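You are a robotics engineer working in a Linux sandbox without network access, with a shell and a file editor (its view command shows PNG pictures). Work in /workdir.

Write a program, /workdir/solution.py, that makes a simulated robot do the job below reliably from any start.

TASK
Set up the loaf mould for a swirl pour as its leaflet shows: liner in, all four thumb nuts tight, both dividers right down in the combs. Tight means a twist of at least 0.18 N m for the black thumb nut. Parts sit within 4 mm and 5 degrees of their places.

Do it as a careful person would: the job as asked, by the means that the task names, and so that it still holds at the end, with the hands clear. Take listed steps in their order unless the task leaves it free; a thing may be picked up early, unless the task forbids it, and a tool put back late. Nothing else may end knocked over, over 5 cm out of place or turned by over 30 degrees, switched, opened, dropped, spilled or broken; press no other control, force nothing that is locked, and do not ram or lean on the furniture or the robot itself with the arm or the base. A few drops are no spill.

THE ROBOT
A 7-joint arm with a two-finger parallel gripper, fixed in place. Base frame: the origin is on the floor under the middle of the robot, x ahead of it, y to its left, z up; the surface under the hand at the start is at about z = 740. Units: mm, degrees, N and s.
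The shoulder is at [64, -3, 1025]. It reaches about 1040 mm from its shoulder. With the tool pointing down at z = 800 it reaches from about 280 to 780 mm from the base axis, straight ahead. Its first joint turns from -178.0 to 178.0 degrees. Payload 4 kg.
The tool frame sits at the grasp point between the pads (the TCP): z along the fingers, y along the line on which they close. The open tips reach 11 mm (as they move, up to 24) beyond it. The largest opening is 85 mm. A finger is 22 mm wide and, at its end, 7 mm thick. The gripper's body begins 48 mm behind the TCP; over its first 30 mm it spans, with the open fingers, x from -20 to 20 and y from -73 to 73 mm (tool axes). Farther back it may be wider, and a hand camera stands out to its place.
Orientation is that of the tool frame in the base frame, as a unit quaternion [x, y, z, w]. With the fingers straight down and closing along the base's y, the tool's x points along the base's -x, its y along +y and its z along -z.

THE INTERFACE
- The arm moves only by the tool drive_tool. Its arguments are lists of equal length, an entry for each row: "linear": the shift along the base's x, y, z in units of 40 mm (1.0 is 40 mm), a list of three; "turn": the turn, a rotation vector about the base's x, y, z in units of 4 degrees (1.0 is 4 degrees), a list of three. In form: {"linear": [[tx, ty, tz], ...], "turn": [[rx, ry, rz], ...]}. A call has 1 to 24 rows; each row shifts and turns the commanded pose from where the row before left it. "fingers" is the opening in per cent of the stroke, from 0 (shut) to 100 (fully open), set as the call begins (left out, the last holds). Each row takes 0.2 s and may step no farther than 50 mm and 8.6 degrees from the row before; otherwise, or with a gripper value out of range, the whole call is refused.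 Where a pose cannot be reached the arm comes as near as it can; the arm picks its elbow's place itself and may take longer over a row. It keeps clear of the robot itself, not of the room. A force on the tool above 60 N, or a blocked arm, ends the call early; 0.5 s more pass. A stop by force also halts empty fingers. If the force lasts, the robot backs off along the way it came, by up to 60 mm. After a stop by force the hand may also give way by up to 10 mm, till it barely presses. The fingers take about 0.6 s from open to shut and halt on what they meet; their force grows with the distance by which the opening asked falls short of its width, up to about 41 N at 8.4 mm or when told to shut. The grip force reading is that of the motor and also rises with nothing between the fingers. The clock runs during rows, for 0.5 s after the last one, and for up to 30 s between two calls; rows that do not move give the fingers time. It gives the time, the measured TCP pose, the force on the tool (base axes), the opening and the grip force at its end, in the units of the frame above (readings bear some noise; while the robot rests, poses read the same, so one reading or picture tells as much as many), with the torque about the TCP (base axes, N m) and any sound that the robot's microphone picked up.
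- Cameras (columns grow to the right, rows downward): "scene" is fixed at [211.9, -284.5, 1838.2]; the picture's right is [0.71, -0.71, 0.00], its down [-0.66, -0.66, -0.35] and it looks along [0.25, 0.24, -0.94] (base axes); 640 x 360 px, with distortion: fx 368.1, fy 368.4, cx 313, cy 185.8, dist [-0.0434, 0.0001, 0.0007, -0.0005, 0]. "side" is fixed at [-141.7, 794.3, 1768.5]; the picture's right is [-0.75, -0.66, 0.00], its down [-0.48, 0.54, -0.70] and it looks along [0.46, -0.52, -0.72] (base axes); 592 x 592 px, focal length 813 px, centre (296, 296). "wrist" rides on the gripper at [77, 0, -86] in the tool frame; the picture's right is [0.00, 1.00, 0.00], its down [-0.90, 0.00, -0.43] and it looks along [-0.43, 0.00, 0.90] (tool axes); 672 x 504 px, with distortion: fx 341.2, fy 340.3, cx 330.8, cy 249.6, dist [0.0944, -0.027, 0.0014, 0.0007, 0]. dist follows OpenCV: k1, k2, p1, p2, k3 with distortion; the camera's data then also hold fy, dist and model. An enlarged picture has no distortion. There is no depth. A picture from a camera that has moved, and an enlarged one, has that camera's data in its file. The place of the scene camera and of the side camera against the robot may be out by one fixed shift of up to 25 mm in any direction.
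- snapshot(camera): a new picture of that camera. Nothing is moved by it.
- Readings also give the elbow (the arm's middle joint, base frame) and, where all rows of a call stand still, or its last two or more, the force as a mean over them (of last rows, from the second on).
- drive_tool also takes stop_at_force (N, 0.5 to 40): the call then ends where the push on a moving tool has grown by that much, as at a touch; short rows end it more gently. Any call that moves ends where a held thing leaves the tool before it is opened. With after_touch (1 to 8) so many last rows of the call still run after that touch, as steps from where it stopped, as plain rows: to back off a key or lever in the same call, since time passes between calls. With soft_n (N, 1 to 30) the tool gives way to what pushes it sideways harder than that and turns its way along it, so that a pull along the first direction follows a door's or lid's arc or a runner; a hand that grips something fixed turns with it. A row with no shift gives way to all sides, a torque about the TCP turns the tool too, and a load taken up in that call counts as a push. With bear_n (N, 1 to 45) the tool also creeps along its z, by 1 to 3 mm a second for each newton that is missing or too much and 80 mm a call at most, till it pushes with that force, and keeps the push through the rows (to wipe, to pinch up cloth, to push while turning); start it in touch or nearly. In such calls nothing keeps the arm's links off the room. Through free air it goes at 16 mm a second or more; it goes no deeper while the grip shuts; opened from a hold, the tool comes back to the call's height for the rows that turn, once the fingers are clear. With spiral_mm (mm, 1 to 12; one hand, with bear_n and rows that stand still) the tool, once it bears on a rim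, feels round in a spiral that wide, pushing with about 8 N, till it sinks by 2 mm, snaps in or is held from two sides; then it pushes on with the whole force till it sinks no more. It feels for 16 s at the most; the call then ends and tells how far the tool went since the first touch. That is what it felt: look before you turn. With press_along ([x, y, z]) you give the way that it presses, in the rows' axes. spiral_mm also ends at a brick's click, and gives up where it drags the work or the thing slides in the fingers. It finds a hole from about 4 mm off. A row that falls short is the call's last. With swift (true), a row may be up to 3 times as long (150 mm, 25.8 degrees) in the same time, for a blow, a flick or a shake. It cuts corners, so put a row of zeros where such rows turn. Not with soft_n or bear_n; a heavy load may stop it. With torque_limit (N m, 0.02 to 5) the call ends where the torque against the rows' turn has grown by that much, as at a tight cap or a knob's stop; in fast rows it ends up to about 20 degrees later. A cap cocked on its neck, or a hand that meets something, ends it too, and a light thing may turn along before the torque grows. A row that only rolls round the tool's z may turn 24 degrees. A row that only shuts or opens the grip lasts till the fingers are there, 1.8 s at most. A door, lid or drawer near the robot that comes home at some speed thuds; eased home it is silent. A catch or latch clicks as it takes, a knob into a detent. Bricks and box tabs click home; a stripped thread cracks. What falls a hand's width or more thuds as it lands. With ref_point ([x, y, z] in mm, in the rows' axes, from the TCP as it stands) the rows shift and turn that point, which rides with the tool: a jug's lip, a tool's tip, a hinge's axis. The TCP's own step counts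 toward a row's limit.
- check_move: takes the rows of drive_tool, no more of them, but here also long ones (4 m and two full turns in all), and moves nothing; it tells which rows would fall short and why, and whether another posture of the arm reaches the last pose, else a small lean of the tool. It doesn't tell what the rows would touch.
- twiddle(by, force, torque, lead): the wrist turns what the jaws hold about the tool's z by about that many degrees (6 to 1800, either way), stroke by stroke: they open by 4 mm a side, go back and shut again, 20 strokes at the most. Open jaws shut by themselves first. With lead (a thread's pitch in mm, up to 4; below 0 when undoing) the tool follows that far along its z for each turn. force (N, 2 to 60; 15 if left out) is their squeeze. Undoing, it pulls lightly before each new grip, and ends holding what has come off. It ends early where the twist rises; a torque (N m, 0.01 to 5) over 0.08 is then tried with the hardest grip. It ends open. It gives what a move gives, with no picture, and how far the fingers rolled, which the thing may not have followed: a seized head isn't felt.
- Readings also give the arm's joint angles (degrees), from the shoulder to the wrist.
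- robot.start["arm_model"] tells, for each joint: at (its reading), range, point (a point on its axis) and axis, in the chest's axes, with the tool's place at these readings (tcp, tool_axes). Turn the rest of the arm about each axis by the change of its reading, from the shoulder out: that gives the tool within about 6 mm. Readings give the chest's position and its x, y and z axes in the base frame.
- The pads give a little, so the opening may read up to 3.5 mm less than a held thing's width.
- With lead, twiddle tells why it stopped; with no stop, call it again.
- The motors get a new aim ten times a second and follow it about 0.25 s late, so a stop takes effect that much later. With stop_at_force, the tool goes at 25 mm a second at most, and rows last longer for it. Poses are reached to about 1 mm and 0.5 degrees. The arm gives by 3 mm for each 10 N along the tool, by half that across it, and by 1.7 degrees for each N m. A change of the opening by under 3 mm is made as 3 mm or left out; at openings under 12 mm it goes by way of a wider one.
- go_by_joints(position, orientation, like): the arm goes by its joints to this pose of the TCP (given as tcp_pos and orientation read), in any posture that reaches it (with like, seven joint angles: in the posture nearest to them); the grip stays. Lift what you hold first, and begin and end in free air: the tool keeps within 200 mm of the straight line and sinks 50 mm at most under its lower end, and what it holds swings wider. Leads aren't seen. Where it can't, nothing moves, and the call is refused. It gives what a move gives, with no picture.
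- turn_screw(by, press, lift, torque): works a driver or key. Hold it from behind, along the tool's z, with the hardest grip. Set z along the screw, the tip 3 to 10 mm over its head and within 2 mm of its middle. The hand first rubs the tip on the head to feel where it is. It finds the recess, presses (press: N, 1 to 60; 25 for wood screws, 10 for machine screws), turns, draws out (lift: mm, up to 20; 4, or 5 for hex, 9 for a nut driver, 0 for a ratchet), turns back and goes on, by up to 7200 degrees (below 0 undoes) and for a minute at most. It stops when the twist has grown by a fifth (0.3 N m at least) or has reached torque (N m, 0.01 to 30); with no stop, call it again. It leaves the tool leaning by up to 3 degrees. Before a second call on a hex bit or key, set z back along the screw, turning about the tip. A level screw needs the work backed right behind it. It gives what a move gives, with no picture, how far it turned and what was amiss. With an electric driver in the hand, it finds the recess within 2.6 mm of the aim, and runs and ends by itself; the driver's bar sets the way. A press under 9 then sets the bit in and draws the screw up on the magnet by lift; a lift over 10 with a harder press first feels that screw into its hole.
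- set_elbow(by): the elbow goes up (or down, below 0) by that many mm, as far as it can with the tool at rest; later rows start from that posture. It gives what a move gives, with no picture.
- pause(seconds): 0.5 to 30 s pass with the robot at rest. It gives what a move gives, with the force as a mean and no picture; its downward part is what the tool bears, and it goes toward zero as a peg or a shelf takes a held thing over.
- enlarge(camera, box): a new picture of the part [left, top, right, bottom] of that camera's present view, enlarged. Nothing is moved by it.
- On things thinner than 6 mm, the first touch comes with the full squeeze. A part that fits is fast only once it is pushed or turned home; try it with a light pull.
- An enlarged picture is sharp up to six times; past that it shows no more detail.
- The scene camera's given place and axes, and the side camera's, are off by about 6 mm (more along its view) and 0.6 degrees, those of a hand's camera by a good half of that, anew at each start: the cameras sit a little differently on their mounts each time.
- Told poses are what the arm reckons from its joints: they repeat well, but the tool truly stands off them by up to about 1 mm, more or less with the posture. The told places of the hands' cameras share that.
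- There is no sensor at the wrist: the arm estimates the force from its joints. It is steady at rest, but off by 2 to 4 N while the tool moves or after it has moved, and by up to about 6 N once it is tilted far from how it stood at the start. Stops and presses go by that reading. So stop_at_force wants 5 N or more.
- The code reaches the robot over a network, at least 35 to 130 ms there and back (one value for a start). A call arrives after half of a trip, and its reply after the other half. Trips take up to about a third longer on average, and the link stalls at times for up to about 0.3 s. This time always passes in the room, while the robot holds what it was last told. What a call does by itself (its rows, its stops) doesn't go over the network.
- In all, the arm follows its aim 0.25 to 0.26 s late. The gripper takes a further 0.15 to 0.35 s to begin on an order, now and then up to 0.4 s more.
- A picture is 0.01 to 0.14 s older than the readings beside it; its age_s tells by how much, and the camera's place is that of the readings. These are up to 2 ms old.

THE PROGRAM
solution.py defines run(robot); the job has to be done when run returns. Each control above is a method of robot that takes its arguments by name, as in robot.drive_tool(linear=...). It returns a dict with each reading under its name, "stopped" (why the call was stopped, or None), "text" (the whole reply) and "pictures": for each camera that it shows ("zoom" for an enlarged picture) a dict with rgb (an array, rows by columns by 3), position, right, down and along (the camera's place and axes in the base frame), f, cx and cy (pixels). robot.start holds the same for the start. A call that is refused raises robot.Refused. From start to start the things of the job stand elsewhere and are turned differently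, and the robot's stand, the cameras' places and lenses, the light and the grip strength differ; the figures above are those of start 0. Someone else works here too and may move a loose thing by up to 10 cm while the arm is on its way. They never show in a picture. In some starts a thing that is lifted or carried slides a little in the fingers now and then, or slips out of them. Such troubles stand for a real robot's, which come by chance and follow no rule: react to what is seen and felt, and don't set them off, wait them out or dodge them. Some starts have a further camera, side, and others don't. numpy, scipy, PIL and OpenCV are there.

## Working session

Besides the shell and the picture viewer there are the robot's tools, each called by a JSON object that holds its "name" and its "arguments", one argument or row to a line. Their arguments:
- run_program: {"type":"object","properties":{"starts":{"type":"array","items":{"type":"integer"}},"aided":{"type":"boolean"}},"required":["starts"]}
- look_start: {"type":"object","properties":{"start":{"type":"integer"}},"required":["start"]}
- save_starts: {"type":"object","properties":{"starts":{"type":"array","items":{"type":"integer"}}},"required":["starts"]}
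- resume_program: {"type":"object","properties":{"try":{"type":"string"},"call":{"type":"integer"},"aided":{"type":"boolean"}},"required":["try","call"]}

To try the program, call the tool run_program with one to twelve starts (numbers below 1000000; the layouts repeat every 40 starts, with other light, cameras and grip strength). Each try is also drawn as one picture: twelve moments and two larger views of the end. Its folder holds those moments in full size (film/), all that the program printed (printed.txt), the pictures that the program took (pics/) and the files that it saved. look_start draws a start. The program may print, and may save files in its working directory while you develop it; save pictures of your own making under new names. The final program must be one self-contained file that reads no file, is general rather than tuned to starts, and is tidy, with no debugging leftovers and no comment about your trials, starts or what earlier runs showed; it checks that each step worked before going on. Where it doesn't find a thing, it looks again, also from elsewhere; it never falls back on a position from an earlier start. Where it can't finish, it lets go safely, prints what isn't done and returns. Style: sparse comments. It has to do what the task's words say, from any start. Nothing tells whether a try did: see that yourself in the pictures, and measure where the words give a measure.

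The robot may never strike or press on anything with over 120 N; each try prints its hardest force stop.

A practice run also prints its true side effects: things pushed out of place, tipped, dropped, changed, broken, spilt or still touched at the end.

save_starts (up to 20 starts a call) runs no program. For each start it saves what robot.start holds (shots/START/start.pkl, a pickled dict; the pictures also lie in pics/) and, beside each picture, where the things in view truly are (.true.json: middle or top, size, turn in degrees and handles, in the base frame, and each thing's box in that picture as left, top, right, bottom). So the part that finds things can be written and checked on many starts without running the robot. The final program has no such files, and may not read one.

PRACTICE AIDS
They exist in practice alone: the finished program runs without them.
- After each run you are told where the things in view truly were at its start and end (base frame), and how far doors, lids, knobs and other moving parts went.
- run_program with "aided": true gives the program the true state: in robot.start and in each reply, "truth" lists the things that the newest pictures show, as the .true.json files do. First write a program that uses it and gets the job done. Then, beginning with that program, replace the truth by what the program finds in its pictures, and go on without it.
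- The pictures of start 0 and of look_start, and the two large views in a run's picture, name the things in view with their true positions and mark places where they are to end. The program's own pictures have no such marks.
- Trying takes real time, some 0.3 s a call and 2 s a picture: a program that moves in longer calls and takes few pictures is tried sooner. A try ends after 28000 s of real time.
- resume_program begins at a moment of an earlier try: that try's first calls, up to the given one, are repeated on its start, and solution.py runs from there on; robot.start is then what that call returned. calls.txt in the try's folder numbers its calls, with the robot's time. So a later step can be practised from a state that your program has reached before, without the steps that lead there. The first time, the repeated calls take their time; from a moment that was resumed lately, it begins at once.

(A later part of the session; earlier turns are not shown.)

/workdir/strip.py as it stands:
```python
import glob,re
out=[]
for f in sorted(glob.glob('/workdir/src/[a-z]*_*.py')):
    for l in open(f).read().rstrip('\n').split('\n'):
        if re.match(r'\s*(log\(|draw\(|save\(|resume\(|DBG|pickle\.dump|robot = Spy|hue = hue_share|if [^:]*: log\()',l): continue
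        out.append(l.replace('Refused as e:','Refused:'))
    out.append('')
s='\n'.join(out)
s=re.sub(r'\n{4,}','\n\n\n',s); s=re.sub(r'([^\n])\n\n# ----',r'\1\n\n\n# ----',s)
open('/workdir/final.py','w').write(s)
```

```bash
cd /workdir && python3 strip.py && python3 -m py_compile final.py && grep -nE "log\(|draw\(|DBG|pickle|Spy|open\(|truth" final.py; awk 'length>120' final.py | wc -l; python3 -m pyflakes final.py 2>&1 | head; wc final.py; sed -n 1,720p final.py
```

```text
429:        light = np.log(cv2.GaussianBlur(rgb.max(2), (0, 0), 2) + 10)
1172:    def withdraw(self):
1948:    job.withdraw()
0
python3.13: No module named pyflakes
 1948 12389 97427 final.py
"""Sets up the loaf mould in the leaflet's order: walls, liner, combs, thumb nuts, dividers.

Every pose comes from fitting the parts' edges in pictures of the hand camera.
"""
import copy
import itertools

import cv2
import numpy as np
from numpy.lib.stride_tricks import sliding_window_view
from scipy.ndimage import gaussian_filter1d
from scipy.spatial.transform import Rotation


# ---------------------------------------------------------------- frames (mm, degrees)

SAME = np.eye(4)


def frame(p=(0, 0, 0), turn=(0, 0, 0)):
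    T = np.eye(4)
    T[:3, :3] = cv2.Rodrigues(np.radians(np.asarray(turn, float)))[0]
    T[:3, 3] = p
    return T


def shift(x, y, z):
    return frame((x, y, z))


def rx(a):
    return frame(turn=(a, 0, 0))


def ry(a):
    return frame(turn=(0, a, 0))


def rz(a):
    return frame(turn=(0, 0, a))


def inv(T):
    out = np.eye(4)
    out[:3, :3] = T[:3, :3].T
    out[:3, 3] = -T[:3, :3].T @ T[:3, 3]
    return out


def apply(T, points):
    return np.asarray(points, float) @ T[:3, :3].T + T[:3, 3]


def turn_of(T):
    return np.degrees(Rotation.from_matrix(T[:3, :3]).as_rotvec())


def yaw_of(T):
    return np.degrees(np.arctan2(T[1, 0] - T[0, 1], T[0, 0] + T[1, 1]))


def tilt_of(T):
    return np.degrees(np.arccos(np.clip(T[..., 2, 2], -1, 1)))


def norm(v):
    return np.linalg.norm(v, axis=-1)


def unit(v):
    return v / np.maximum(norm(v), 1e-9)[..., None]


def at(T, p):
    out = T.copy()
    out[:3, 3] = p
    return out


def level(T, z):
    return shift(*T[:2, 3], z) @ rz(yaw_of(T))


def box(x, y, z):
    return np.sort(np.array([x, y, z], float), axis=1).T


def corners(boxes):
    return np.array([p for solid in boxes for p in itertools.product(*solid.T)])


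def clearance(ours, theirs):
    """At least how far two solids (pose, boxes) are apart; ours may have a stack of poses."""
    T, a, b = inv(theirs[0]) @ ours[0], ours[1], theirs[1]
    own, other = np.broadcast_arrays(np.swapaxes(T[..., :3, :3], -1, -2), np.eye(3))
    across = [unit(np.cross(own, np.roll(other, k, -2)) + 1e-7) for k in range(3)]
    axes = np.swapaxes(np.concatenate([own, other, *across], -2), -1, -2)
    middle, half = (a.mean(1) @ own + T[..., None, :3, 3]) @ axes, (a[:, 1] - a[:, 0]) / 2 @ abs(own @ axes)
    gaps = [(abs(middle - (lo + hi)[None] / 2 @ axes) - half - (hi - lo)[None] / 2 @ abs(axes)).max(-1) for lo, hi in b]
    return np.min(gaps, (0, -1))


# ---------------------------------------------------------------- the parts
# A part's frame lies in the middle of its top face, x along its length, z up.

def rectangle(x0, x1, y0, y1):
    return [(x0, y0), (x1, y0), (x1, y1), (x0, y1)]


def ring(radius, count=12, x=0.0):
    angles = np.arange(count) * 2 * np.pi / count
    return [(x + radius * np.cos(a), radius * np.sin(a)) for a in angles]


def marks_along(a, b):
    count = max(1, int(1.8 * np.sqrt(norm(b - a))))
    return [a + (b - a) * (k + 1) / (count + 1) for k in range(count)]


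def sides(outline, z):
    points = np.c_[np.array(outline, float), np.full(len(outline), z)]
    return [(a, b, np.cross(unit(b - a), (0, 0, 1))) for a, b in zip(points, np.roll(points, -1, 0))]


class Shape:
    """Its top outlines run with the part on their left; it outshines its surroundings in one of its colour mixes."""

    def __init__(self, name, mixes, outlines, boxes, size, bevel=0.0, prisms=None):
        self.name, self.mixes, self.size = name, np.float32(mixes), size
        self.boxes, self.bevel = np.array(boxes), bevel
        edges = [side for outline in outlines for side in sides(outline, 0)]
        marks = [(k, p - bevel * (out + (0, 0, 1)), unit(b - a), out)
                 for k, (a, b, out) in enumerate(edges) for p in marks_along(a, b)]
        self.edge, self.points, self.along, self.out = (np.array(m) for m in zip(*marks))
        self.wire = Wire(self, prisms or [(outlines[0], 0, -size[2])])
        self.middle = frame((self.boxes.min((0, 1)) + self.boxes.max((0, 1))) / 2)
        self.flips = [self.middle @ turn @ inv(self.middle) for turn in (SAME, ry(180), rx(180), rz(180))]

    def facing(self, eye):
        return True


class Wire:
    """All edges of a shape's prisms (outline, top, bottom), for a part in any pose and against any background."""

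    def __init__(self, shape, prisms):
        self.mixes, self.boxes, self.bevel = np.float32(ANY), shape.boxes, shape.bevel
        self.lines, up = [], np.array([0, 0, 1])
        for outline, top, bottom in prisms:
            rim, down = sides(outline, top), up * (bottom - top)
            for (a, b, out), (_, _, onward) in zip(rim, rim[1:] + rim[:1]):
                lines = [(a, b, out, up), (a + down, b + down, out, -up), (b, b + down, out, onward)]
                self.lines += lines if bottom < top else lines[:1]
        marks = [(k, p - self.bevel * (m + n), unit(b - a), unit(m + n), (m, n))
                 for k, (a, b, m, n) in enumerate(self.lines) for p in marks_along(a, b)]
        self.edge, self.points, self.along, self.out, self.faces = (np.array(m) for m in zip(*marks))
        self.spacing = (np.array([norm(b - a) for a, b, _, _ in self.lines]) / np.bincount(self.edge))[self.edge]

    def facing(self, eye):
        return (self.faces * unit(eye - self.points)[:, None]).sum(2).max(1) > 0.03


class Nut:
    """A twelve-sided knob on a round boss: its rims, and the lines down its flanks that make the silhouette."""

    name, size, bevel = 'thumb nut', (28, 28, 15), 0.0

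    def __init__(self):
        self.mixes = np.float32(ANY)
        self.boxes = np.array([box((-x, x), (-y, y), z) for radius, z in ((13.6, (0, -10)), (7, (-10, -15)))
                               for x, y in ring(radius, 32)[1:8]])
        marks = []
        for edge, (radius, count, z, face) in enumerate(((14, 12, 0, 1), (14, 12, -10, -1), (7, 16, -15, -1),
                                                         (3.4, 12, 0, 1), (3.4, 12, -15, -1))):
            for a, b, out in sides(ring(radius, count), z):
                faces = (out if radius > 5 else (0, 0, face), (0, 0, face))
                marks += [(edge, a + (b - a) * u, unit(b - a), out, faces)
                          for u in ((.25, .75) if radius > 10 else (.5,))]
        for edge, radius, count, levels in ((5, 14, 12, (-1.5, -5, -8.5)), (6, 7, 16, (-11.5, -13.5))):
            for out in np.c_[ring(1, count), np.zeros(count)]:
                faces = [apply(rz(s * 180 / count), out) for s in (-1, 1)]
                marks += [(edge, radius * out + (0, 0, z), (0, 0, 1), out, faces) for z in levels]
        self.edge, self.points, self.along, self.out, self.faces = (np.array(m) for m in zip(*marks))

    def facing(self, eye):
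        sight = unit(eye - self.points)
        lit = (self.faces * sight[:, None]).sum(2)
        return np.where(self.edge < 5, lit.max(1) > 0.08, (lit.prod(1) < 0) & (abs(sight[:, 2]) < 0.9))


ANY = [(0.7, 0.7, 0.7), (-0.7, -0.7, -0.7), (1.5, 0, -1.5), (-1.5, 0, 1.5)]
PINE = [(2, 0, -1), (0, 0.8, 0.8)]
TABLE_Z = 740.0
WALL_Y, DADO_X, WALL_TOP, DIVIDER_TOP = 39.5, 123.65, 69.0, 104.0
ROD_X, ROD_Y, ROD_TOP = 135.0, 58.0, 97.0
RODS = [(sx * ROD_X, sy * ROD_Y) for sx in (-1, 1) for sy in (-1, 1)]

BASE = Shape('base', [(2, 0, -1)],
             [rectangle(-165, 165, -75, 75), rectangle(-145.8, 145.8, 33, 46)[::-1],
              rectangle(-145.8, 145.8, -46, -33)[::-1]],
             [box((-165, 165), (-75, 75), (-20, -8)), box((-165, 165), (-33, 33), (-20, 0))]
             + [box((s * x, s * 165), (s * y, s * 75), (-20, 0))
                for s in (-1, 1) for x, y in ((-165, 46), (145.8, -75))]
             + [box((x - 4, x + 4), (y - 4, y + 4), (0, ROD_TOP)) for x, y in RODS],
             (330, 150, 20))
LONG = Shape('long wall', PINE,
             [[(-145, -6), (145, -6), (145, 6), (130.3, 6), (130.3, 2), (117, 2), (117, 6),
               (-117, 6), (-117, 2), (-130.3, 2), (-130.3, 6), (-145, 6)]],
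             [box((-145, 145), (-6, 2), (-77, 0)), box((-117, 117), (2, 6), (-77, 0)),
              box((130.3, 145), (2, 6), (-77, 0)), box((-145, -130.3), (2, 6), (-77, 0))],
             (290, 12, 77), 0.2)
SHORT = Shape('short wall', PINE, [rectangle(-37, 37, -6, 6)],
              [box((-37, 37), (-6, 6), (-69, 0))], (74, 12, 69), 0.3)
RIM, MOUTH = rectangle(-122.5, 122.5, -38.5, 38.5), rectangle(-113.3, 113.3, -29.3, 29.3)[::-1]
LINER = Shape('liner', [(0.5, -0.5, 1.3), (0.8, -1.6, 0.8), (0, 2, 0)], [RIM, MOUTH],
              [box((-116.5, 116.5), (-32.5, 32.5), (-73, -70))]
              + [part for s in (-1, 1) for wide, z in ((0, -73), (6, -3)) for part in (
                  box((-116.5 - wide, 116.5 + wide), (s * 29.3, s * (32.5 + wide)), (z, 0)),
                  box((s * 113.3, s * (116.5 + wide)), (-32.5 - wide, 32.5 + wide), (z, 0)))],
              (245, 77, 73), prisms=[(RIM, 0, -3), (MOUTH, 0, 0), (rectangle(-116.5, 116.5, -32.5, 32.5), -3, -73)])
COMB = Shape('comb', [(2, -1, -1)],
             [[(72, 11), (-72, 11), (-72, -11), (-26, -11), (-26, -40), (-11.9, -40), (-11.9, -22.5),
               (-8.1, -22.5), (-8.1, -40), (8.1, -40), (8.1, -22.5), (11.9, -22.5), (11.9, -40),
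               (26, -40), (26, -11), (72, -11)], ring(4, x=-ROD_Y)[::-1], ring(4, x=ROD_Y)[::-1]],
             [box((-72, 72), (-11, 11), (-14, 0)), box((-26, 26), (-40, -11), (-8, 0))],
             (144, 51, 14), prisms=[(rectangle(-72, 72, -11, 11), 0, -14), (rectangle(-26, 26, -40, -11), 0, -8)])
DIVIDER = Shape('divider', [(0.3, 0.5, 0.7)], [rectangle(-111.5, 111.5, -1.5, 1.5)],
                [box((-111.5, 111.5), (-1.5, 1.5), (-100, 0))], (223, 3, 100))
NUT = Nut()
BOARD = Shape('fittings board', [(2, 0, -2)], [rectangle(-160, 160, -125, 125)],
              [box((-160, 160), (-125, 125), (-11, 0))], (320, 250, 11), 0.5)
SLOTS = (110, -95, 6.7), (80, -45, 2.2), (80, 0, 2.2), (100, 47.5, 6.7), (100, 97.5, 6.7)
RACK = Shape('parts board', BOARD.mixes, [rectangle(-160, 160, -125, 125)],
             [*BOARD.boxes] + [box((-x, x), (y + s * half, y + s * (half + 6)), (0, 16))
                               for s in (-1, 1) for x, y, half in SLOTS],
             BOARD.size, 0.5)
SLAB = np.array([box((-2000, 2000), (-2000, 2000), (-1000, 0))])
ANY_NUT = np.array([box((-14, 14), (-14, 14), (-20, 10))])
HOUSINGS = np.array([box((-56, 99), (-18, 18), (-130, -82)), box((-14, 14), (-70, 70), (-95, -55)),
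                     box((30, 77), (-47, 47), (-167, -140)), box((-55, 55), (-55, 55), (-360, -215))])


def tip_reach(gap):
    return 24.2 - 0.94 * (57.15 - np.sqrt(57.15 ** 2 - (gap / 2 - 5) ** 2))


def hand_boxes(gap):
    h, tip = gap / 2, tip_reach(gap)
    boxes = [box((-20, 20), (-45, 45), (-102, -48)), box((-39, 39), (-39, 39), (-215, -101))]
    for s in (-1, 1):
        boxes += [box((-11, 11), (s * h, s * (h + 7.5)), (tip - 40, tip)),
                  box((-8, 8), (s * h, s * (h + 14)), (tip - 18, tip - 7)),
                  box((-11, 11), (s * h, s * (h + 14)), (tip - 45, tip - 18)),
                  box((-14, 14), (s * h, s * (h + 30)), (tip - 65, tip - 38)),
                  box((-20, 20), (s * (h + 4), s * (h + 22)), (-52, tip - 46)),
                  box((-20, 20), (s * min(h + 4, 14), s * (h + 22)), (-75, -52))]
    return np.array(boxes)


# ---------------------------------------------------------------- seeing

MOUNT = shift(76.85, 0, -86.35) @ ry(-25.51) @ rz(90)
ROUNDING = 0.5
WIDTHS, NARROW = (6, 3, 2, 1.5), (2.5, 2, 1.5)


def told_pose(picture):
    T = frame(picture['position'])
    axes = np.c_[picture['right'], picture['down'], picture['along']]
    T[:3, :3] = Rotation.from_matrix(axes).as_matrix()
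    return T


def hidden(points, eye, solids):
    """Which points lie behind any of the solids (pose, boxes, margin) as seen from the eye."""
    out = np.zeros(len(points), bool)
    for T, boxes, margin in solids:
        origin = apply(inv(T), eye)
        ray = (apply(inv(T), points) - origin)[:, None]
        ray = np.where(abs(ray) < 1e-9, 1e-9, ray)
        a, b = (boxes[:, 0] - margin - origin) / ray, (boxes[:, 1] + margin - origin) / ray
        enter, leave = np.minimum(a, b).max(2), np.maximum(a, b).min(2)
        out |= ((enter < leave) & (enter < 1) & (leave > 0)).any(1)
    return out


class View:
    """A picture of the hand camera; `mend` is the camera's true pose against its told one."""

    def __init__(self, picture, gap, mend):
        self.rgb = np.asarray(picture['rgb'])
        self.told = told_pose(picture)
        self.hand = self.told @ inv(MOUNT)
        self.cam = self.told @ mend
        self.f = np.array([picture['f'], picture.get('fy', picture['f'])])
        self.centre = np.array([picture['cx'], picture['cy']]) - 0.5
        self.dist = np.asarray(picture.get('dist', np.zeros(5)), float)
        self.gap = gap

    def from_hand(self):
        view = copy.copy(self)
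        view.cam, view.hand = inv(self.hand) @ self.cam, SAME
        return view

    def colours(self, pixels):
        flat = pixels.reshape(len(pixels), -1, 2).astype(np.float32)
        rgb = cv2.remap(self.rgb.astype(np.float32), flat, None, cv2.INTER_LINEAR, borderMode=cv2.BORDER_REPLICATE)
        return rgb.reshape(*pixels.shape[:-1], 3)

    def project(self, points, cam=None):
        q = apply(inv(self.cam if cam is None else cam), points)
        z = np.maximum(q[..., 2], 1e-3)
        x, y = q[..., 0] / z, q[..., 1] / z
        k1, k2, p1, p2, k3 = self.dist
        r2 = np.minimum(x * x + y * y, 2)
        g = 1 + r2 * (k1 + r2 * (k2 + r2 * k3))
        return np.stack([x * g + 2 * p1 * x * y + p2 * (r2 + 2 * x * x),
                         y * g + p1 * (r2 + 2 * y * y) + 2 * p2 * x * y], -1) * self.f + self.centre

    def inside(self, pixels, border):
        return ((pixels >= border) & (pixels <= np.array(self.rgb.shape[1::-1]) - 1 - border)).all(-1)

    def hand_mask(self, margin=1.5):
        mask = np.zeros(self.rgb.shape[:2], np.uint8)
        for lo, hi in hand_boxes(self.gap):
            steps = np.linspace(lo - margin, hi + margin, 5).T
            points = apply(self.hand, np.stack(np.meshgrid(*steps), -1).reshape(-1, 3))
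            ahead = apply(inv(self.cam), points)[:, 2] > 10
            if ahead.sum() > 2:
                cv2.fillConvexPoly(mask, cv2.convexHull(self.project(points[ahead]).astype(np.int32)), 1)
        return mask

    def thrown_on(self, grid, margin):
        """The colours at a grid of points, and where neither the hand nor the picture's rim is within the margin."""
        pixel = self.project(grid).astype(np.float32)
        free = cv2.remap(1 - self.hand_mask(), pixel, None, cv2.INTER_NEAREST)
        return self.colours(pixel), cv2.erode(free, np.ones((margin, margin)))

    def outline(self, shape, T, solids):
< truncated lines 346-451 >
...)
    best, best_yaw = np.full((size, size), -1.0), np.zeros((size, size))
    for yaw in yaws:
        cells = np.rint(apply(rz(yaw), shape.points)[:, :2] / cell).astype(int) + half
        outward = apply(rz(yaw), shape.out)
        score = np.zeros((size, size), np.float32)
        for edge in range(shape.edge[-1] + 1):
            members = np.flatnonzero(shape.edge == edge)
            across = cv2.addWeighted(along_x, -outward[members[0], 0], along_y, -outward[members[0], 1], 0)
            for i, j in cells[members]:
                score += across[j:j + size, i:i + size]
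        best_yaw[score > best] = yaw
        best = np.maximum(best, score)
    found = []
    for _ in range(count):
        j, i = np.unravel_index(best.argmax(), best.shape)
        pose = frame(grid[j + half, i + half]) @ rz(best_yaw[j, i])
        found.append((best[j, i] / len(shape.points), pose))
        local = apply(inv(pose), grid[half:half + size, half:half + size])
        best[(abs(local[..., 0]) < shape.size[0] * 0.6) & (abs(local[..., 1]) < max(shape.size[1] * 0.6, 12))] = -1
    return found


def edge_windows(view, point, reach):
    """Sharp edges round a point in eight directions, as a window for each pixel: every second one within `reach`."""
    half = int(norm(view.project(point + 22 * view.cam[:3, 0]) - view.project(point))) + 2 * reach
    corner = np.rint(view.project(point)) - half
    patch = view.colours(corner + np.stack(np.meshgrid(*[np.arange(2 * half)] * 2), -1))
    down, right = np.gradient(cv2.GaussianBlur(patch, (0, 0), 0.9), axis=(0, 1))
    full = np.hypot(norm(down), norm(right)) + 1e-3
    sharp = np.maximum(full - cv2.GaussianBlur(full, (0, 0), 2.5), 0)
    maps = [(norm(down * np.cos(a) - right * np.sin(a)) / full) ** 6 * sharp / (sharp + 3)
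            for a in np.arange(8) * np.pi / 8]
    maps = np.array([cv2.GaussianBlur(cv2.dilate(m, np.ones((3, 3))), (0, 0), 1.2) for m in maps])
    return sliding_window_view(maps, (2 * reach + 1,) * 2, (1, 2))[..., ::2, ::2], corner + reach


def edge_maps(view, margin=1.5):
    """How clearly an edge runs through each pixel in each of eight directions, from 0 to 1; NaN on the hand."""
    down, right = np.gradient(cv2.GaussianBlur(view.rgb.astype(np.float32), (0, 0), 0.9), axis=(0, 1))
    full, maps = np.hypot(norm(down), norm(right)) + 1e-3, []
    for a in np.arange(8) * np.pi / 8:
        slope = full * (norm(down * np.cos(a) - right * np.sin(a)) / full) ** 6
        sharp = np.maximum(slope - cv2.GaussianBlur(slope, (0, 0), 2.5), 0)
        maps.append(cv2.GaussianBlur(cv2.dilate(sharp / (sharp + 3), np.ones((3, 3))), (0, 0), 0.8))
    return np.where(view.hand_mask(margin), np.nan, maps).astype(np.float32)


def evidence(view, maps, points, along):
    """The maps' values where edges through these points would show, or NaN, and the edges' lengths in px."""
    pixel = view.project(points)
    tangent = view.project(points + along) - pixel
    way = np.rint(np.arctan2(tangent[..., 1], tangent[..., 0]) * 8 / np.pi).astype(int) % 8
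    inside = view.inside(pixel, 2)
    i, j = np.moveaxis(np.rint(pixel * inside[..., None]).astype(int), -1, 0)
    return np.where(inside, maps[way, j, i], np.nan), norm(tangent)


def support(wire, poses, view, maps, par, marks=slice(None)):
    """For each pose, by how much the edges that would show are clearer than `par`."""
    turns, places = poses[:, :3, :3], poses[:, None, :3, 3]
    sight = unit((view.cam[:3, 3] - places) @ turns - wire.points[marks])
    shows = np.einsum('nmk,mfk->nmf', sight, wire.faces[marks]).max(2) > 0.03
    turned = [vectors[marks] @ turns.transpose(0, 2, 1) for vectors in (wire.points, wire.along)]
    value, length = evidence(view, maps, turned[0] + places, turned[1])
    return np.nansum((value - par) * shows * np.minimum(length * wire.spacing[marks], 4), 1)


def slide_of(wire, grip, views, slides):
    """Where a slab has slid to in the jaws, by those of its edges that stay put between views from the hand."""
    maps = np.min([edge_maps(view, -3) for view in views], 0)
    ahead = apply(grip, wire.points)[:, 0] > -45
    across = ahead & (abs(wire.along[:, 1]) > 0.9)
    shifts = np.array([[shift(x, 0, z) for x in slides[0]] for z in slides[1]])
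    poses, costs = [], []
    for pitch in slides[2]:
        tried = shifts @ ry(pitch) @ grip
        cost = 0.5 * (norm(shifts[..., :3, 3]) + abs(pitch))
        worth = support(wire, tried.reshape(-1, 4, 4), views[0], maps, 0.2, across).reshape(cost.shape) - cost
        best = np.arange(len(tried)), worth.argmax(1)
        poses.append(tried[best])
        costs.append(cost[best])
    wobbles = np.array([shift(0, y, 0) @ rx(roll) for y in (-.4, 0, .4) for roll in (-.5, 0, .5)])
    poses = wobbles[:, None] @ np.concatenate(poses)
    worth = np.array([support(wire, some, views[0], maps, 0.3, ahead) - np.concatenate(costs) for some in poses])
    return poses[np.unravel_index(worth.argmax(), worth.shape)]


def search_nut(views, point, spread):
    """The fit of a nut that lies any way up with its middle within `spread` of the point."""
    shifts = np.stack(np.meshgrid(*[np.arange(-s, s + 0.1, 0.7) for s in spread]), -1).reshape(-1, 3)
    tables = []
    for view in views:
        moves = np.rint((view.project(point + shifts) - view.project(point)) / 2).astype(int)
        reach = abs(moves).max()
        tables.append((view, moves + reach, *edge_windows(view, point, 2 * reach)))
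    found = []
    for tilt in np.arange(0, 181, 10):
        for yaw in np.linspace(0, 360, 1 + int(44 * np.sin(np.radians(tilt))), endpoint=False):
            T = frame(point) @ rz(yaw) @ ry(tilt) @ shift(0, 0, 6)
            score = np.zeros(len(shifts))
            for view, moves, windows, corner in tables:
                seen, pixel, tangent = view.outline(NUT, T, [])
                i, j = np.rint(pixel[seen] - corner).astype(int).T
                way = np.rint(np.arctan2(*tangent[seen].T[::-1]) * 8 / np.pi).astype(int) % 8
                score += (windows[way, j, i].sum(0) - 0.2 * len(way))[moves[:, 1], moves[:, 0]]
            found.append((score.max(), frame(shifts[score.argmax()]) @ T))
    best = []
    for _, T in sorted(found, key=lambda f: -f[0]):
        if len(best) < 4 and all(T[:3, 2] @ other[:3, 2] < 0.9 for other in best):
            best.append(T)
    fits = [Fit([(NUT, SAME)], T @ rz(spin), views, (1.5, 1.5, 1.5, 5, 5, 8), widths=(5, 3, 2, 2))
            for T in best for spin in (0, 10, 20)]
    return max(fits, key=lambda fit: fit.worth)


def calibrate(views, base):
    """The camera's mounting error and the base's pose, from views of the bare base."""
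    x = np.zeros(12)
    sigma = np.array([20, 20, 20, 0.1, 0.1, 5, 4, 4, 5, 0.5, 0.5, 0.5])
    for width in (14, 8, 4, 2, 1.5):
        marks, seen = [], 0
        for view in views:
            view.cam = view.told @ frame(x[6:9], x[9:])
            visible, found, pixel, normal = view.edges(BASE, base @ frame(x[:3], x[3:6]), width, [])
            marks.append((view, BASE.points[found], pixel[found], normal[found]))
            seen += visible.sum()

        def misfit(x):
            pose, mend = base @ frame(x[:3], x[3:6]), frame(x[6:9], x[9:])
            return np.concatenate([((view.project(apply(pose, points), view.told @ mend) - pixel) * normal).sum(1)
                                   for view, points, pixel, normal in marks])

        x = solve(misfit, x, sigma, width / 2.5)
    return frame(x[6:9], x[9:]), base @ frame(x[:3], x[3:6]), (abs(misfit(x)) < 0.8).sum() / max(seen, 1)


HUES = {LONG: ((.01, .04), (.16, .25)), SHORT: ((.01, .04), (.16, .25)), LINER: ((.05, -.7), (.6, -.06)),
        COMB: ((.2, -.08), (.9, .09)), DIVIDER: ((-.04, -.05), (.045, .07))}


def hue_mask(view, shape):
    """Where the picture has the shape's colour, by its shares of red over green and of green over blue."""
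    rgb = cv2.GaussianBlur(view.rgb.astype(np.float32), (0, 0), 1) + 3
    hue, (least, most) = -np.diff(rgb) / rgb.sum(2, keepdims=True), HUES[shape]
    return ((hue > least) & (hue < most)).all(2).astype(np.uint8)


def near_edges(view, solids):
    """Where the picture would show an edge of the solids."""
    mask, pairs = np.zeros(view.rgb.shape[:2], np.uint8), [(i, i + k) for i in range(8) for k in (1, 2, 4) if not i & k]
    for T, boxes, _ in solids:
        ends = apply(T, corners(boxes)).reshape(-1, 8, 3)[:, pairs].reshape(-1, 2, 3)
        lines = view.project(np.linspace(ends[:, 0], ends[:, 1], 9, axis=1))
        cv2.polylines(mask, np.rint(lines).astype(np.int32), False, 1, 2)
    return mask


def picture_edges(view, mask):
    """The straight edges that lie partly within a picture's mask, each as the rays to its two ends."""
    lines = []
    for mix, offset in (((.4, .4, .2), 0), ((.7, -.7, 0), 100)):
        grey = np.clip(cv2.GaussianBlur(view.rgb @ np.float32(mix), (0, 0), 0.7) + offset, 0, 255).astype(np.uint8)
        found = cv2.createLineSegmentDetector().detect(grey)[0]
        lines += [] if found is None else list(found.reshape(-1, 2, 2))
    lines = np.array(lines).reshape(-1, 2, 2)
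    i, j = np.linspace(lines[:, 0], lines[:, 1], 12)[2:-2].astype(int).T
    lines = lines[(norm(lines[:, 1] - lines[:, 0]) > 16) & ((mask > view.hand_mask(3))[j, i].mean(1) > 0.3)]
    if not len(lines):
        return np.zeros((0, 2, 3))
    flat = cv2.undistortPoints(((lines - view.centre) / view.f).reshape(-1, 1, 2), np.eye(3), view.dist)
    return np.dstack([flat.reshape(-1, 2, 2), np.ones((len(lines), 2))]) @ view.cam[:3, :3].T


def within(points, solids, margin):
    out = np.zeros(points.shape[:-1], bool)
    for T, boxes, *_ in solids:
        local = apply(inv(T), points)[..., None, :]
        out |= ((local > boxes[:, 0] - margin) & (local < boxes[:, 1] + margin)).all(-1).any(-1)
    return out


def edges_in_space(views, masks, maps, region, known, longest, count=30):
    """The clearest straight edges (pairs of points) in the region that are no part of the known solids."""
    rays = [picture_edges(view, mask > near_edges(view, known)) for view, mask in zip(views, masks)]
    edges, worths = [], []
    for i, j in itertools.combinations(range(len(views)), 2):
        eyes = views[i].cam[:3, 3], views[j].cam[:3, 3]
        m, n = (unit(np.cross(r[:, 0], r[:, 1])) for r in (rays[i], rays[j]))
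        a, b = np.nonzero(abs(m @ n.T) < 0.99)
        cuts = (*eyes, rays[i][a], n[b]), (*eyes[::-1], rays[j][b], m[a])
        ends = np.concatenate([eye + r * ((plane @ (other - eye))[:, None] / (r * plane[:, None]).sum(2))[..., None]
                               for eye, other, r, plane in cuts], 1)
        ends = ends[within(ends, [region], 0).all(1)]
        way = unit(ends[:, 1] - ends[:, 0])
        reach = (ends * way[:, None]).sum(2)
        overlap = np.minimum(reach[:, 1], reach[:, 2:].max(1)) - np.maximum(reach[:, 0], reach[:, 2:].min(1))
        ends = np.take_along_axis(ends, reach.argsort(1)[:, [0, 3], None], 1)
        keep = (overlap > 12) & (np.ptp(reach, axis=1) < longest)
        points, way = np.linspace(ends[keep, 0], ends[keep, 1], 12, axis=1), way[keep]
        others = [evidence(views[k], maps[k], points, way[:, None])[0] for k in range(len(views)) if k not in (i, j)]
        worth = np.nansum(np.array(others) - 0.25, (0, 2)) * np.sqrt(overlap[keep])
        new = within(points, known, 2.5).mean(1) < 0.7
        edges += list(ends[keep][new])
        worths += list(worth[new])
    best = []
    for k in np.argsort(worths)[::-1]:
        if len(best) == count or worths[k] <= 0:
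            break
        if all(min(abs(edges[k] - e).max(), abs(edges[k][::-1] - e).max()) > 5 for e in best):
            best.append(edges[k])
    return best


def poses_along(shape, ends):
    """The poses that lay an edge of the shape along this one, corner to corner."""
    way, length = unit(ends[1] - ends[0]), norm(ends[1] - ends[0])
    rolls, poses = np.array([rx(a) for a in range(0, 360, 3)]), []
    for end, x in zip(ends, (way, -way)):
        y = unit(np.cross(x, (0.01, 0.02, 1)))
        corner = frame(end)
        corner[:3, :3] = np.c_[x, y, np.cross(x, y)]
        for a, b, m, _ in shape.wire.lines:
            if norm(b - a) > max(length - 6, 50):
                for start, along in ((a, unit(b - a)), (b, unit(a - b))):
                    own = frame(start)
                    own[:3, :3] = np.c_[along, m, np.cross(along, m)]
                    poses.append(corner @ rolls @ inv(own))
    return np.concatenate(poses) if poses else np.zeros((0, 4, 4))


def hue_share(shape, T, views, known):
    """How much of what would show of the shape has its colour."""
    steps = np.array(list(itertools.product((0, .15, .4, .6, .85, 1), repeat=3)))
    steps = steps[(steps % 1 == 0).sum(1) == 1]
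    points, hits = apply(T, np.concatenate([lo + (hi - lo) * steps for lo, hi in shape.boxes])), []
    for view in views:
        pixel = view.project(points)
        solids = known + [(T, shape.boxes, -0.1), (view.hand, hand_boxes(view.gap), 3)]
        i, j = pixel[view.inside(pixel, 2) & ~hidden(points, view.cam[:3, 3], solids)].astype(int).T
        hits += list(hue_mask(view, shape)[j, i])
    return np.count_nonzero(hits) / max(len(hits), 20)


def fit_any_way(shape, T, views, solids, sigma=(4, 3, 3, 3, 2, 2)):
    """The fit of all the shape's edges near T; turned over only where that fits clearly better."""
    fits = [Fit([(shape.wire, SAME)], T @ flip, views, sigma, solids, (5, 3, 2, 1.5)) for flip in shape.flips]
    return max(fits, key=lambda fit: fit.worth + 5 * (fit is fits[0]))


def search_any_way(shape, views, region, solids, possible):
    """Likely poses of the shape, lying any way up, along the edges that the known solids do not account for."""
    wire, masks = shape.wire, [cv2.dilate(hue_mask(view, shape), np.ones((7, 7))) for view in views]
    maps = [edge_maps(view) * mask for view, mask in zip(views, masks)]

    def best(poses, count, marks=slice(None)):
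        worth = sum(support(wire, poses, view, m, 0.25, marks) for view, m in zip(views, maps))
        return poses[np.argsort(-worth)[:count]], worth.max()

    found, distinct = [], []
    for edge in edges_in_space(views, masks, maps, region, solids, shape.size[0] + 6):
        poses = poses_along(shape, edge)
        poses = poses[possible(poses)] if len(poses) else poses
        if len(poses):
            poses, _ = best(poses, 150, slice(None, None, len(wire.points) // 30))
            slides = np.array([frame(unit(edge[1] - edge[0]) * d) for d in np.arange(-60, 61, 2)])
            poses, worth = best((slides[:, None] @ best(poses, 4)[0]).reshape(-1, 4, 4), 1)
            found.append((worth, poses[0]))
    for _, T in sorted(found, key=lambda f: -f[0]):
        if all(norm(((T - other) @ shape.middle)[:3, 3]) > 6 for other in distinct):
            distinct.append(T)
    return distinct[:7]


# ---------------------------------------------------------------- moving
```

```bash
cd /workdir && cat > un.py <<'E'
import ast,sys,builtins,symtable
src=open('final.py').read()
t=ast.parse(src)
names=[n.id for n in ast.walk(t) if isinstance(n,ast.Name) and isinstance(n.ctx,ast.Load)]
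attrs=[n.attr for n in ast.walk(t) if isinstance(n,ast.Attribute) and isinstance(n.ctx,ast.Load)]
top=set()
for n in t.body:
    if isinstance(n,(ast.FunctionDef,ast.ClassDef)): top.add(n.name)
    elif isinstance(n,ast.Assign):
        for m in ast.walk(n):
            if isinstance(m,ast.Name) and isinstance(m.ctx,ast.Store): top.add(m.id)
    elif isinstance(n,(ast.Import,ast.ImportFrom)):
        for a in n.names: top.add(a.asname or a.name)
print('unused top',[x for x in top if x not in names])
meth=[m.name for c in t.body if isinstance(c,ast.ClassDef) for m in c.body if isinstance(m,ast.FunctionDef)]
print('unused methods',[m for m in meth if m not in attrs and not m.startswith('__')])
st=set(n.attr for n in ast.walk(t) if isinstance(n,ast.Attribute) and isinstance(n.ctx,ast.Store))
print('attrs stored never read',[a for a in st if a not in attrs])
selfattrs=set(n.attr for n in ast.walk(t) if isinstance(n,ast.Attribute) and isinstance(n.value,ast.Name) and n.value.id in('self','job') and isinstance(n.ctx,ast.Load))
cls=set(m.id for c in t.body if isinstance(c,ast.ClassDef) for a in c.body if isinstance(a,ast.Assign) for m in ast.walk(a) if isinstance(m,ast.Name))
print('self attrs undefined',[a for a in selfattrs if a not in st and a not in meth and a not in cls])
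def walk(s):
    for x in s.get_symbols():
        if s.get_type()!='module' and x.is_global() and x.get_name() not in top and not hasattr(builtins,x.get_name()): print('undefined',s.get_name(),x.get_name())
        if str(s.get_type()).endswith('function') or 'FUNCTION' in str(s.get_type()):
            if x.is_local() and x.is_assigned() and not x.is_referenced() and x.get_name()!='_':
                def used(c): return any(y.get_name()==x.get_name() and y.is_free() for y in c.get_symbols()) or any(used(d) for d in c.get_children())
                if not any(used(c) for c in s.get_children()): print('unused local',s.get_name(),x.get_name())
    for c in s.get_children(): walk(c)
walk(symtable.symtable(src,'f','exec'))
E
python3 un.py; sed -n 720,1100p final.py
```

```text
unused top ['run']
unused methods []
attrs stored never read []
self attrs undefined []
unused local clearance middle
unused local clearance half
unused local __init__ edge
unused local __init__ a
unused local __init__ b
unused local __init__ faces
unused local __init__ i
unused local misfit pose
unused local edge_windows sharp
unused local slide_of z
unused local misfit pose
unused local misfit mend
unused local eased axis
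unused local travel z
unused local review poses
unused local sight_outline widths
unused local any_grasps deep
unused local sort_out homes
unused local rests table
unused local rests s
unused local inspect outward
unused local inspect side
unused local plan cost
unused local sight view
unused local sight shifts

class Trouble(Exception):
    """A step cannot be done."""


class Slipped(Exception):
    """The held part has left the fingers."""


class Askew(Exception):
    """The held part sits so badly in the fingers that it has to be taken afresh."""


def pointing_down(p, yaw, pitch=0.0):
    return frame(p) @ rz(yaw) @ rx(180) @ ry(pitch)


def slant(hand):
    return 180 - tilt_of(hand)


class Arm:
    def __init__(self, robot):
        self.robot = robot
        model = robot.start['arm_model']
        joints = np.array(model['point'])
        self.shoulder = np.array(robot.start['chest position']) + (*joints[0, :2], joints[1, 2])
        self.upper, self.fore = norm(joints[3] - joints[1]), norm(joints[5] - joints[3])
        self.wrist = norm(model['tcp'] - joints[5])
        self.mend, self.bias, self.least_gap = np.eye(4), np.zeros(3), 0
        self.take(robot.start)
        self.lens = View(robot.snapshot(camera='wrist')['pictures']['wrist'], self.gap, self.mend)

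    def take(self, reply):
        self.reply, self.stopped, self.resting = reply, reply['stopped'], False
        self.pose = frame(reply['tcp_pos'] + self.bias)
        self.pose[:3, :3] = Rotation.from_quat(reply['orientation']).as_matrix()
        self.gap = reply['finger_gap']
        if self.least_gap and (self.gap < self.least_gap or 'left the tool' in (self.stopped or '')):
            self.least_gap = 0
            raise Slipped

    def pause(self, seconds=0.5):
        self.take(self.robot.pause(seconds=seconds))
        self.resting = True

    def look(self, point=None):
        """A picture from the hand; with a point, enlarged to about 4 px a millimetre there."""
        if not self.resting:
            self.pause()
        if point is None:
            picture = self.robot.snapshot(camera='wrist')['pictures']['wrist']
        else:
            camera, full = self.pose @ MOUNT @ self.mend, np.array(self.lens.rgb.shape[1::-1])
            half = full / 2 * min(self.lens.f[0] / 4 / apply(inv(camera), point)[2], 0.9)
            middle = np.clip(self.lens.project(point, camera), half, full - half)
            part = np.r_[middle - half, middle + half].astype(int).tolist()
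            picture = self.robot.enlarge(camera='wrist', box=part)['pictures']['zoom']
        view = View(picture, self.gap, self.mend)
        self.pose, self.bias = view.hand, view.hand[:3, 3] - self.reply['tcp_pos']
        return view

    def to_wrist(self, T):
        return T[..., :3, 3] - self.wrist * T[..., :3, 2] - self.shoulder

    def posture(self, T):
        """Joint angles with the elbow on top, for one pose or a stack of them."""
        d, a, b = self.to_wrist(T), self.upper, self.fore
        j1 = np.arctan2(d[..., 1], d[..., 0])
        j4 = np.arccos(np.clip((norm(d) ** 2 - a * a - b * b) / (2 * a * b), -1, 1))
        j2 = np.arccos(unit(d)[..., 2]) - np.arctan2(b * np.sin(j4), a + b * np.cos(j4))
        R = Rotation.from_euler('ZY', np.stack([j1, j2 + j4], -1)).inv().as_matrix() @ T[..., :3, :3]
        j5, j7 = -np.arctan2(R[..., 1, 2], R[..., 0, 2]), np.arctan2(R[..., 2, 1], R[..., 2, 0])
        return np.degrees([j1, j2, 0 * j1, j4, j5, np.radians(tilt_of(R)), j7])

    def pose_at(self, j):
        elbow = frame(self.shoulder) @ rz(j[0]) @ ry(j[1]) @ shift(0, 0, self.upper) @ ry(j[3])
        return elbow @ shift(0, 0, self.fore) @ rz(-j[4]) @ ry(j[5]) @ rz(180 - j[6]) @ shift(0, 0, self.wrist)

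    def reaches(self, T):
        j = self.posture(T)
        return (23.5 < j[3]) & (j[3] < 138) & (abs(j[4]) < 100) & (14 < j[5]) & (j[5] < 112) & (abs(j[6]) < 168)

    def drawn_in(self, T):
        """T, or the nearest pose toward the shoulder that the stretched arm still reaches."""
        d, T = self.to_wrist(T), T.copy()
        room = np.sqrt(np.maximum((self.upper + self.fore - 18) ** 2 - d[..., 2] ** 2, 0))
        T[..., :2, 3] -= unit(d[..., :2]) * np.maximum(norm(d[..., :2]) - room, 0)[..., None]
        return T

    def eased(self, T):
        """T drawn in, with as much less slant as the wrist needs there."""
        axis = unit(np.cross(T[:3, 2], (0, 0, -1)))
        poses = [self.drawn_in(at(frame(turn=axis * a) @ T, T[:3, 3])) for a in np.arange(0, slant(T) + 1, 5)]
        return next(filter(self.reaches, poses), poses[0])

    def heading(self, T):
        j = self.posture(self.drawn_in(T))
        return j[0] + j[4] * np.cos(np.radians(j[5])) + j[6]

    def rows(self, poses, **options):
        """Drives through the poses; each call first makes up what the one before has fallen short."""
        for first in range(0, len(poses), 20):
            some = [self.pose] + poses[first:first + 20]
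            lead, *rest = [np.r_[(b - a)[:3, 3] / 40, turn_of(b @ inv(a)) / 4] for a, b in zip(some, some[1:])]
            count = int(max(norm(lead[:3]) / 1.2, norm(lead[3:]) / 2.1)) + 1
            steps = np.array([lead / count] * count + rest)[:24]
            self.take(self.robot.drive_tool(linear=steps[:, :3].tolist(), turn=steps[:, 3:].tolist(), **options))
            if self.stopped:
                return

    def line(self, a, b, step):
        spin = self.heading(b) - self.heading(a)
        rest = turn_of(rz(-spin) @ b @ inv(a))
        count = int(max(norm((b - a)[:3, 3]) / step, (abs(spin) + norm(rest)) / 8)) + 1
        return [at(rz(spin * u) @ frame(turn=rest * u) @ a, (a + (b - a) * u)[:3, 3])
                for u in np.arange(1, count + 1) / count]

    def go(self, *waypoints, step=40.0, **options):
        poses = [self.pose]
        for T in waypoints:
            poses += self.line(poses[-1], T, step)
        self.rows(poses[1:], **options)

    def swing(self, T):
        """A free move by the joints, which also brings the elbow back on top."""
        for P in (T, self.eased(shift(0, 0, 80) @ T)):
            try:
                return self.take(self.robot.go_by_joints(
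                    position=P[:3, 3].tolist(), orientation=Rotation.from_matrix(P[:3, :3]).as_quat().tolist(),
                    like=self.posture(P).tolist()))
            except self.robot.Refused:
                continue
        self.go(T)

    def rise(self, by):
        self.go(self.drawn_in(shift(0, 0, by) @ self.pose), step=15)

    def bear(self, force, rows, **options):
        self.rows([self.pose] * rows, bear_n=force, press_along=[0, 0, -1], **options)

    def open_to(self, gap):
        self.least_gap = 0
        self.rows([self.pose], fingers=float(np.clip(gap / 0.85, 0, 100)))

    def shut_on(self, width):
        """Shuts the fingers; True if a thing of this width is between them."""
        self.open_to(0)
        if abs(self.gap - width) < min(2.5, 0.6 * width):
            self.least_gap = max(width - 5, 0.35 * width)
        return self.least_gap > 0


# ---------------------------------------------------------------- the mould

CLEAR_Z = 885.0
LEFT, MIDDLE, RIGHT = 260, -60, -390
ON_TABLE = (3, 3, .3, .05, .05, 1)


def opening_for(width):
    return min(width + 13, 85)


def grasp_at(x, y, width, depth, pitch, flip):
    """The hand over a top face with its fingertips this deep below it."""
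    lean = np.radians(abs(pitch))
    height = tip_reach(width) * np.cos(lean) + 11 * np.sin(lean) - depth
    return shift(0, y, 0) @ rz(flip) @ pointing_down((x, 0, height), 0, pitch)


class Way:
    """How a kind of part is taken and set in.

    Heights are over its seat: it meets the mould at `entry`, is safely in under `engaged` and is let go at `drop`.
    `slides` are the (x, z, pitch) that it may slip by in the jaws; `ledge` is how far aside it can be rested.
    """

    def __init__(self, side, count, point, width, depth, slides, entry, engaged, drop=0, ledge=0,
                 pitches=(0,), turns=(0, 180)):
        self.side, self.count, self.width, self.depth, self.slides = side, count, width, depth, slides
        self.entry, self.engaged, self.drop, self.ledge, self.turns = entry, engaged, drop, ledge, turns
        self.grasps = [grasp_at(*point, width, depth, pitch, flip) for pitch in pitches for flip in (0, 180)]


ALONG, ROUGH = np.arange(-12, 12.1, 0.5), ((0, -3, 3, -6, 6), (0, -4, -8), (0, -5, 5))
WAYS = {LONG: Way(LEFT, 2, (45, 0), 12, 20, (np.arange(-8.4, 8.5, 1.2), [0], [0]),
                  entry=8, engaged=5.5, ledge=22, turns=(0,)),
        SHORT: Way(LEFT, 2, (-5, 0), 12, 20, (ALONG, range(-16, 17), np.r_[-24:-10, -10:10:0.5, 10:25]),
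                   entry=69, engaged=62),
        LINER: Way(RIGHT, 1, (40, 33.9), 9.2, 11, ROUGH, entry=69, engaged=55, drop=9),
        COMB: Way(RIGHT, 2, (0, -14.5), 51, 11, ROUGH,
                  entry=28, engaged=2, turns=(0,), pitches=(0, -10, 10, -20, 20, -30, 30, 40, 48)),
        # Let go early, as deeper down the opening fingers would push the other divider over.
        DIVIDER: Way(LEFT, 2, (45, 0), 3, 15, (ALONG, range(-2, 3), np.arange(-2, 2.1, 0.5)),
                     entry=79, engaged=14, drop=12, ledge=10)}


class Job:
    def __init__(self, robot):
        self.arm = Arm(robot)
        self.base, self.top, self.placed = None, TABLE_Z + 20, []
        self.held, self.grip, self.source = None, SAME, None
        self.boards, self.loose = {}, []

    def mould(self):
        return [(BASE, SAME)] + self.placed

    def solids(self):
        return [(self.base @ rel, shape.boxes, 0.0) for shape, rel in self.mould()]

    def in_mould(self, point):
        return (abs(apply(inv(self.base), point)[:2]) < (165, 75)).all()

    def travel(self, T):
        """Up, across and down; with small things or none in the hand, across by the joints."""
        arm = self.arm
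        askew = abs(arm.reply['joint angles'][2]) > 15 and self.held in (None, NUT)
        if askew or norm((T - arm.pose)[:2, 3]) > 15 or norm(turn_of(T @ inv(arm.pose))) > 20:
            z = CLEAR_Z + (75 if self.held in (None, NUT) else max(self.held.size[2], 25))
            z += 40 * (max(slant(arm.pose), slant(T)) > 34)
            up, over = [arm.eased(at(P, (*P[:2, 3], max(P[2, 3], z)))) for P in (arm.pose, T)]
            if self.held not in (None, NUT):
                return arm.go(up, over, T)
            if norm((up - arm.pose)[:3, 3]) > 5:
                arm.go(up)
            arm.swing(over)
        if norm((T - arm.pose)[:3, 3]) > 2 or norm(turn_of(T @ inv(arm.pose))) > 2:
            arm.go(T)

    def overlook(self, y, count=2):
        views = []
        for x, aside, pitch in ((560, 30, 22), (380, -30, 18), (420, 30, 0), (490, -50, 24))[:count]:
            self.travel(self.arm.drawn_in(pointing_down((x, y + aside, 1090), 0, pitch)))
            views.append(self.arm.look())
        return views

    def survey(self):
        """Finds the bare base and calibrates the hand camera on it."""
        arm = self.arm
        for x, aside in ((440, 0), (400, 80), (480, -80)):
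            self.travel(pointing_down((x, MIDDLE + aside, 1150), 0, 25.5))
            views = [arm.look()]
            _, base = search(BASE, views, self.top, (500, MIDDLE), 250, np.arange(0, 180, 1.5), 1)[0]
            fit = Fit([(BASE, SAME)], base, views, (5, 5, 5, .3, .3, 2))
            if fit.share < 0.4:
                continue
            for y, z, yaw, pitch in ((70, 200, 90, 0), (0, 150, 90, 30), (110, 200, 0, 0), (-110, 200, 0, 0),
                                     (0, 150, -90, 30), (-70, 200, -90, 0)):
                self.travel(arm.drawn_in(pointing_down(fit.T[:3, 3] + (0, y, z), yaw, pitch)))
                views.append(arm.look())
            mend, base, share = calibrate(views, fit.T)
            if share > 0.75:
                arm.mend, self.base, self.top = mend, base, base[2, 3]
                self.boards = {shape: self.find_board(shape, y) for shape, y in ((BOARD, RIGHT), (RACK, LEFT))}
                return
        raise Trouble('the base is not in sight')

    def fit_mould(self, T, views, others, bare=False, widths=WIDTHS):
        """The fit of the mould from about T; a bare fit goes by the base alone."""
        group, T = self.mould(), level(T, self.top)
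        if bare:
            group, others = group[:1], [*others, *[(T @ rel, shape.boxes, 0) for shape, rel in self.placed]]
        fit = Fit(group, T, views, ON_TABLE, others, widths)
        return fit

    def check_mould(self, views, others=()):
        """Takes the mould's pose afresh; False if it is not about where it was."""
        for bare, widths, least in ((False, WIDTHS, 0.39), (False, (20, 12) + WIDTHS, 0.55), (True, WIDTHS, 0.6)):
            fit = self.fit_mould(self.base, views, others, bare, widths)
            if fit.weakest > least:
                self.base = fit.T
                return True
        return False

    def find_mould(self):
        """Seeks the mould from above, by its base and by its large parts."""
        for count, least in ((2, 0.45), (4, 0.3)):
            views, guesses = self.overlook(self.base[1, 3], count), [self.base]
            load = [(view.hand @ self.grip, self.held.boxes, 4) for view in views] if self.held else []
            for shape, rel in self.mould():
                if shape in (BASE, LONG, LINER):
                    T = self.base @ rel
                    found = search(shape, views, T[2, 3], T[:2, 3], 160, yaw_of(T) + np.arange(-60, 60, 1.5), 2)
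                    guesses += [T @ inv(rel) for _, T in found]
            fit = max((self.fit_mould(T, views, load, bare) for T in guesses for bare in (False, True)),
                      key=lambda fit: fit.weakest * (fit.seen > 60))
            if fit.weakest > least:
                self.base = fit.T
                return
        raise Trouble('the mould is not in sight')

    def review(self):
        """Measures the base and its parts afresh, as they shift within their play; gives the parts that are amiss."""
        for sought in (False, True):
            views = []
            for end in sorted((-1, 1), key=lambda end: -end * apply(inv(self.base), self.arm.pose[:3, 3])[0]):
                stand = apply(self.base, (125 * end, 20 * end, 200)) - (32, 0, 0)
                self.travel(self.arm.drawn_in(pointing_down(stand, 0, 25.5)))
                views.append(self.arm.look())
            if self.check_mould(views) or sought:
                break
            self.find_mould()
        fit = self.fit_mould(self.base, views, (), True, (10,) + WIDTHS)
        poses, amiss = self.solids(), []
        if fit.share > 0.45:
            self.base = fit.T
        for k, (shape, rel) in enumerate(self.placed):
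            fits = [Fit([(shape, SAME)], poses[k + 1][0] @ shift(0, y, 0), views, (1, 1, .3, .2, .2, .3),
                        poses[:k + 1] + poses[k + 2:]) for y in ((0, -3, 3) if shape is DIVIDER else (0,))]
            fit = max(fits, key=lambda fit: fit.worth + 5 * (fit is fits[0]))
            if fit.share > 0.4:
                self.placed[k] = shape, level(inv(self.base) @ fit.T, rel[2, 3])
            lean = abs((self.placed[k][1] - self.slot(np.sign(rel[1, 3])))[1, 3]) if shape is DIVIDER else 0
            if fit.share <= 0.4 and fit.seen > 30 or lean > 1.3:
                amiss.append((shape, rel))
        return amiss

    def nudge(self, place):
        """Pushes a long wall that leans out of its groove upright."""
        arm = self.arm
        against = min((self.base @ place @ grasp_at(0, -18, 0, 12, 0, flip) for flip in (0, 180)), key=self.strain)
        beside = frame(-17 * (self.base @ place)[:3, 1]) @ against
        self.travel(shift(0, 0, 50) @ beside)
        arm.open_to(0)
        arm.go(beside, against, stop_at_force=8, step=4)
        arm.go(at(beside, (*beside[:2, 3], arm.pose[2, 3])), shift(0, 0, 50) @ beside)

    def straighten(self, place):
        """Lifts a divider that leans in its slots till it hangs straight, with the thin ends of the fingers alone."""
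        arm = self.arm
        hand = min((self.base @ place @ grasp_at(0, 0, 3, 5, 0, flip) for flip in (0, 180)), key=self.strain)
        self.travel(shift(0, 0, 20) @ hand)
        arm.open_to(15)
        arm.go(hand, stop_at_force=8, step=4)
        if not arm.stopped:
            arm.open_to(0)
            arm.go(shift(0, 0, 15) @ hand, step=3)
            arm.go(shift(0, 0, 3) @ hand, stop_at_force=8, step=3)
            arm.open_to(13)
        arm.rise(30)

    def true_up(self):
        """Sets long walls and dividers that lean upright; gives the names of the parts still amiss."""
        amiss = self.review()
        for _ in range(2):
            leaning = [(shape, rel) for shape, rel in amiss if shape in (LONG, DIVIDER)]
            for shape, rel in leaning:
                if shape is LONG:
                    self.nudge(rel)
                else:
                    self.straighten(self.slot(np.sign(rel[1, 3])))
                self.arm.open_to(85)
            if leaning:
                amiss = self.review()
        return [shape.name for shape, _ in amiss]

    def find_board(self, shape, y):
        for count in (2, 4):
            views = self.overlook(y, count)
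            _, T = search(shape, views, self.top - 20 + shape.size[2], (500, y), 220, np.arange(-45, 45, 1.5), 1)[0]
            fit = Fit([(shape, SAME)], T, views, (3, 3, .3, .1, .1, 2), self.solids())
            if fit.share > 0.35:
                return fit.T
        raise Trouble(f'the {shape.name} is not in sight')

    def bounds(self):
        """The table, the plane that the leaflets stand behind and the room's wall, each with its z into the open."""
        rack, board = (self.boards[shape][:3, 3] for shape in (RACK, BOARD))
        return [shift(0, 0, self.top - 20), frame((rack + board) / 2 + (200, 0, 0)) @ ry(-66),
                frame(board - (0, 285, 0)) @ rx(-90)]

    def furniture(self):
        return [(T, SLAB, 0) for T in self.bounds()] + [(T, shape.boxes, 0) for shape, T in self.boards.items()]

    def find(self, shape):
        """The pose of an upright loose part, or None; of those that show about equally well, the nearest."""
        way = WAYS[shape]
        views, found = self.overlook(way.side), []
        for score, T in search(shape, views, self.top - 20 + BOARD.size[2] + shape.size[2], (520, way.side), 290,
                               np.arange(0, 360 / len(way.turns), 1.5), 5):
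```

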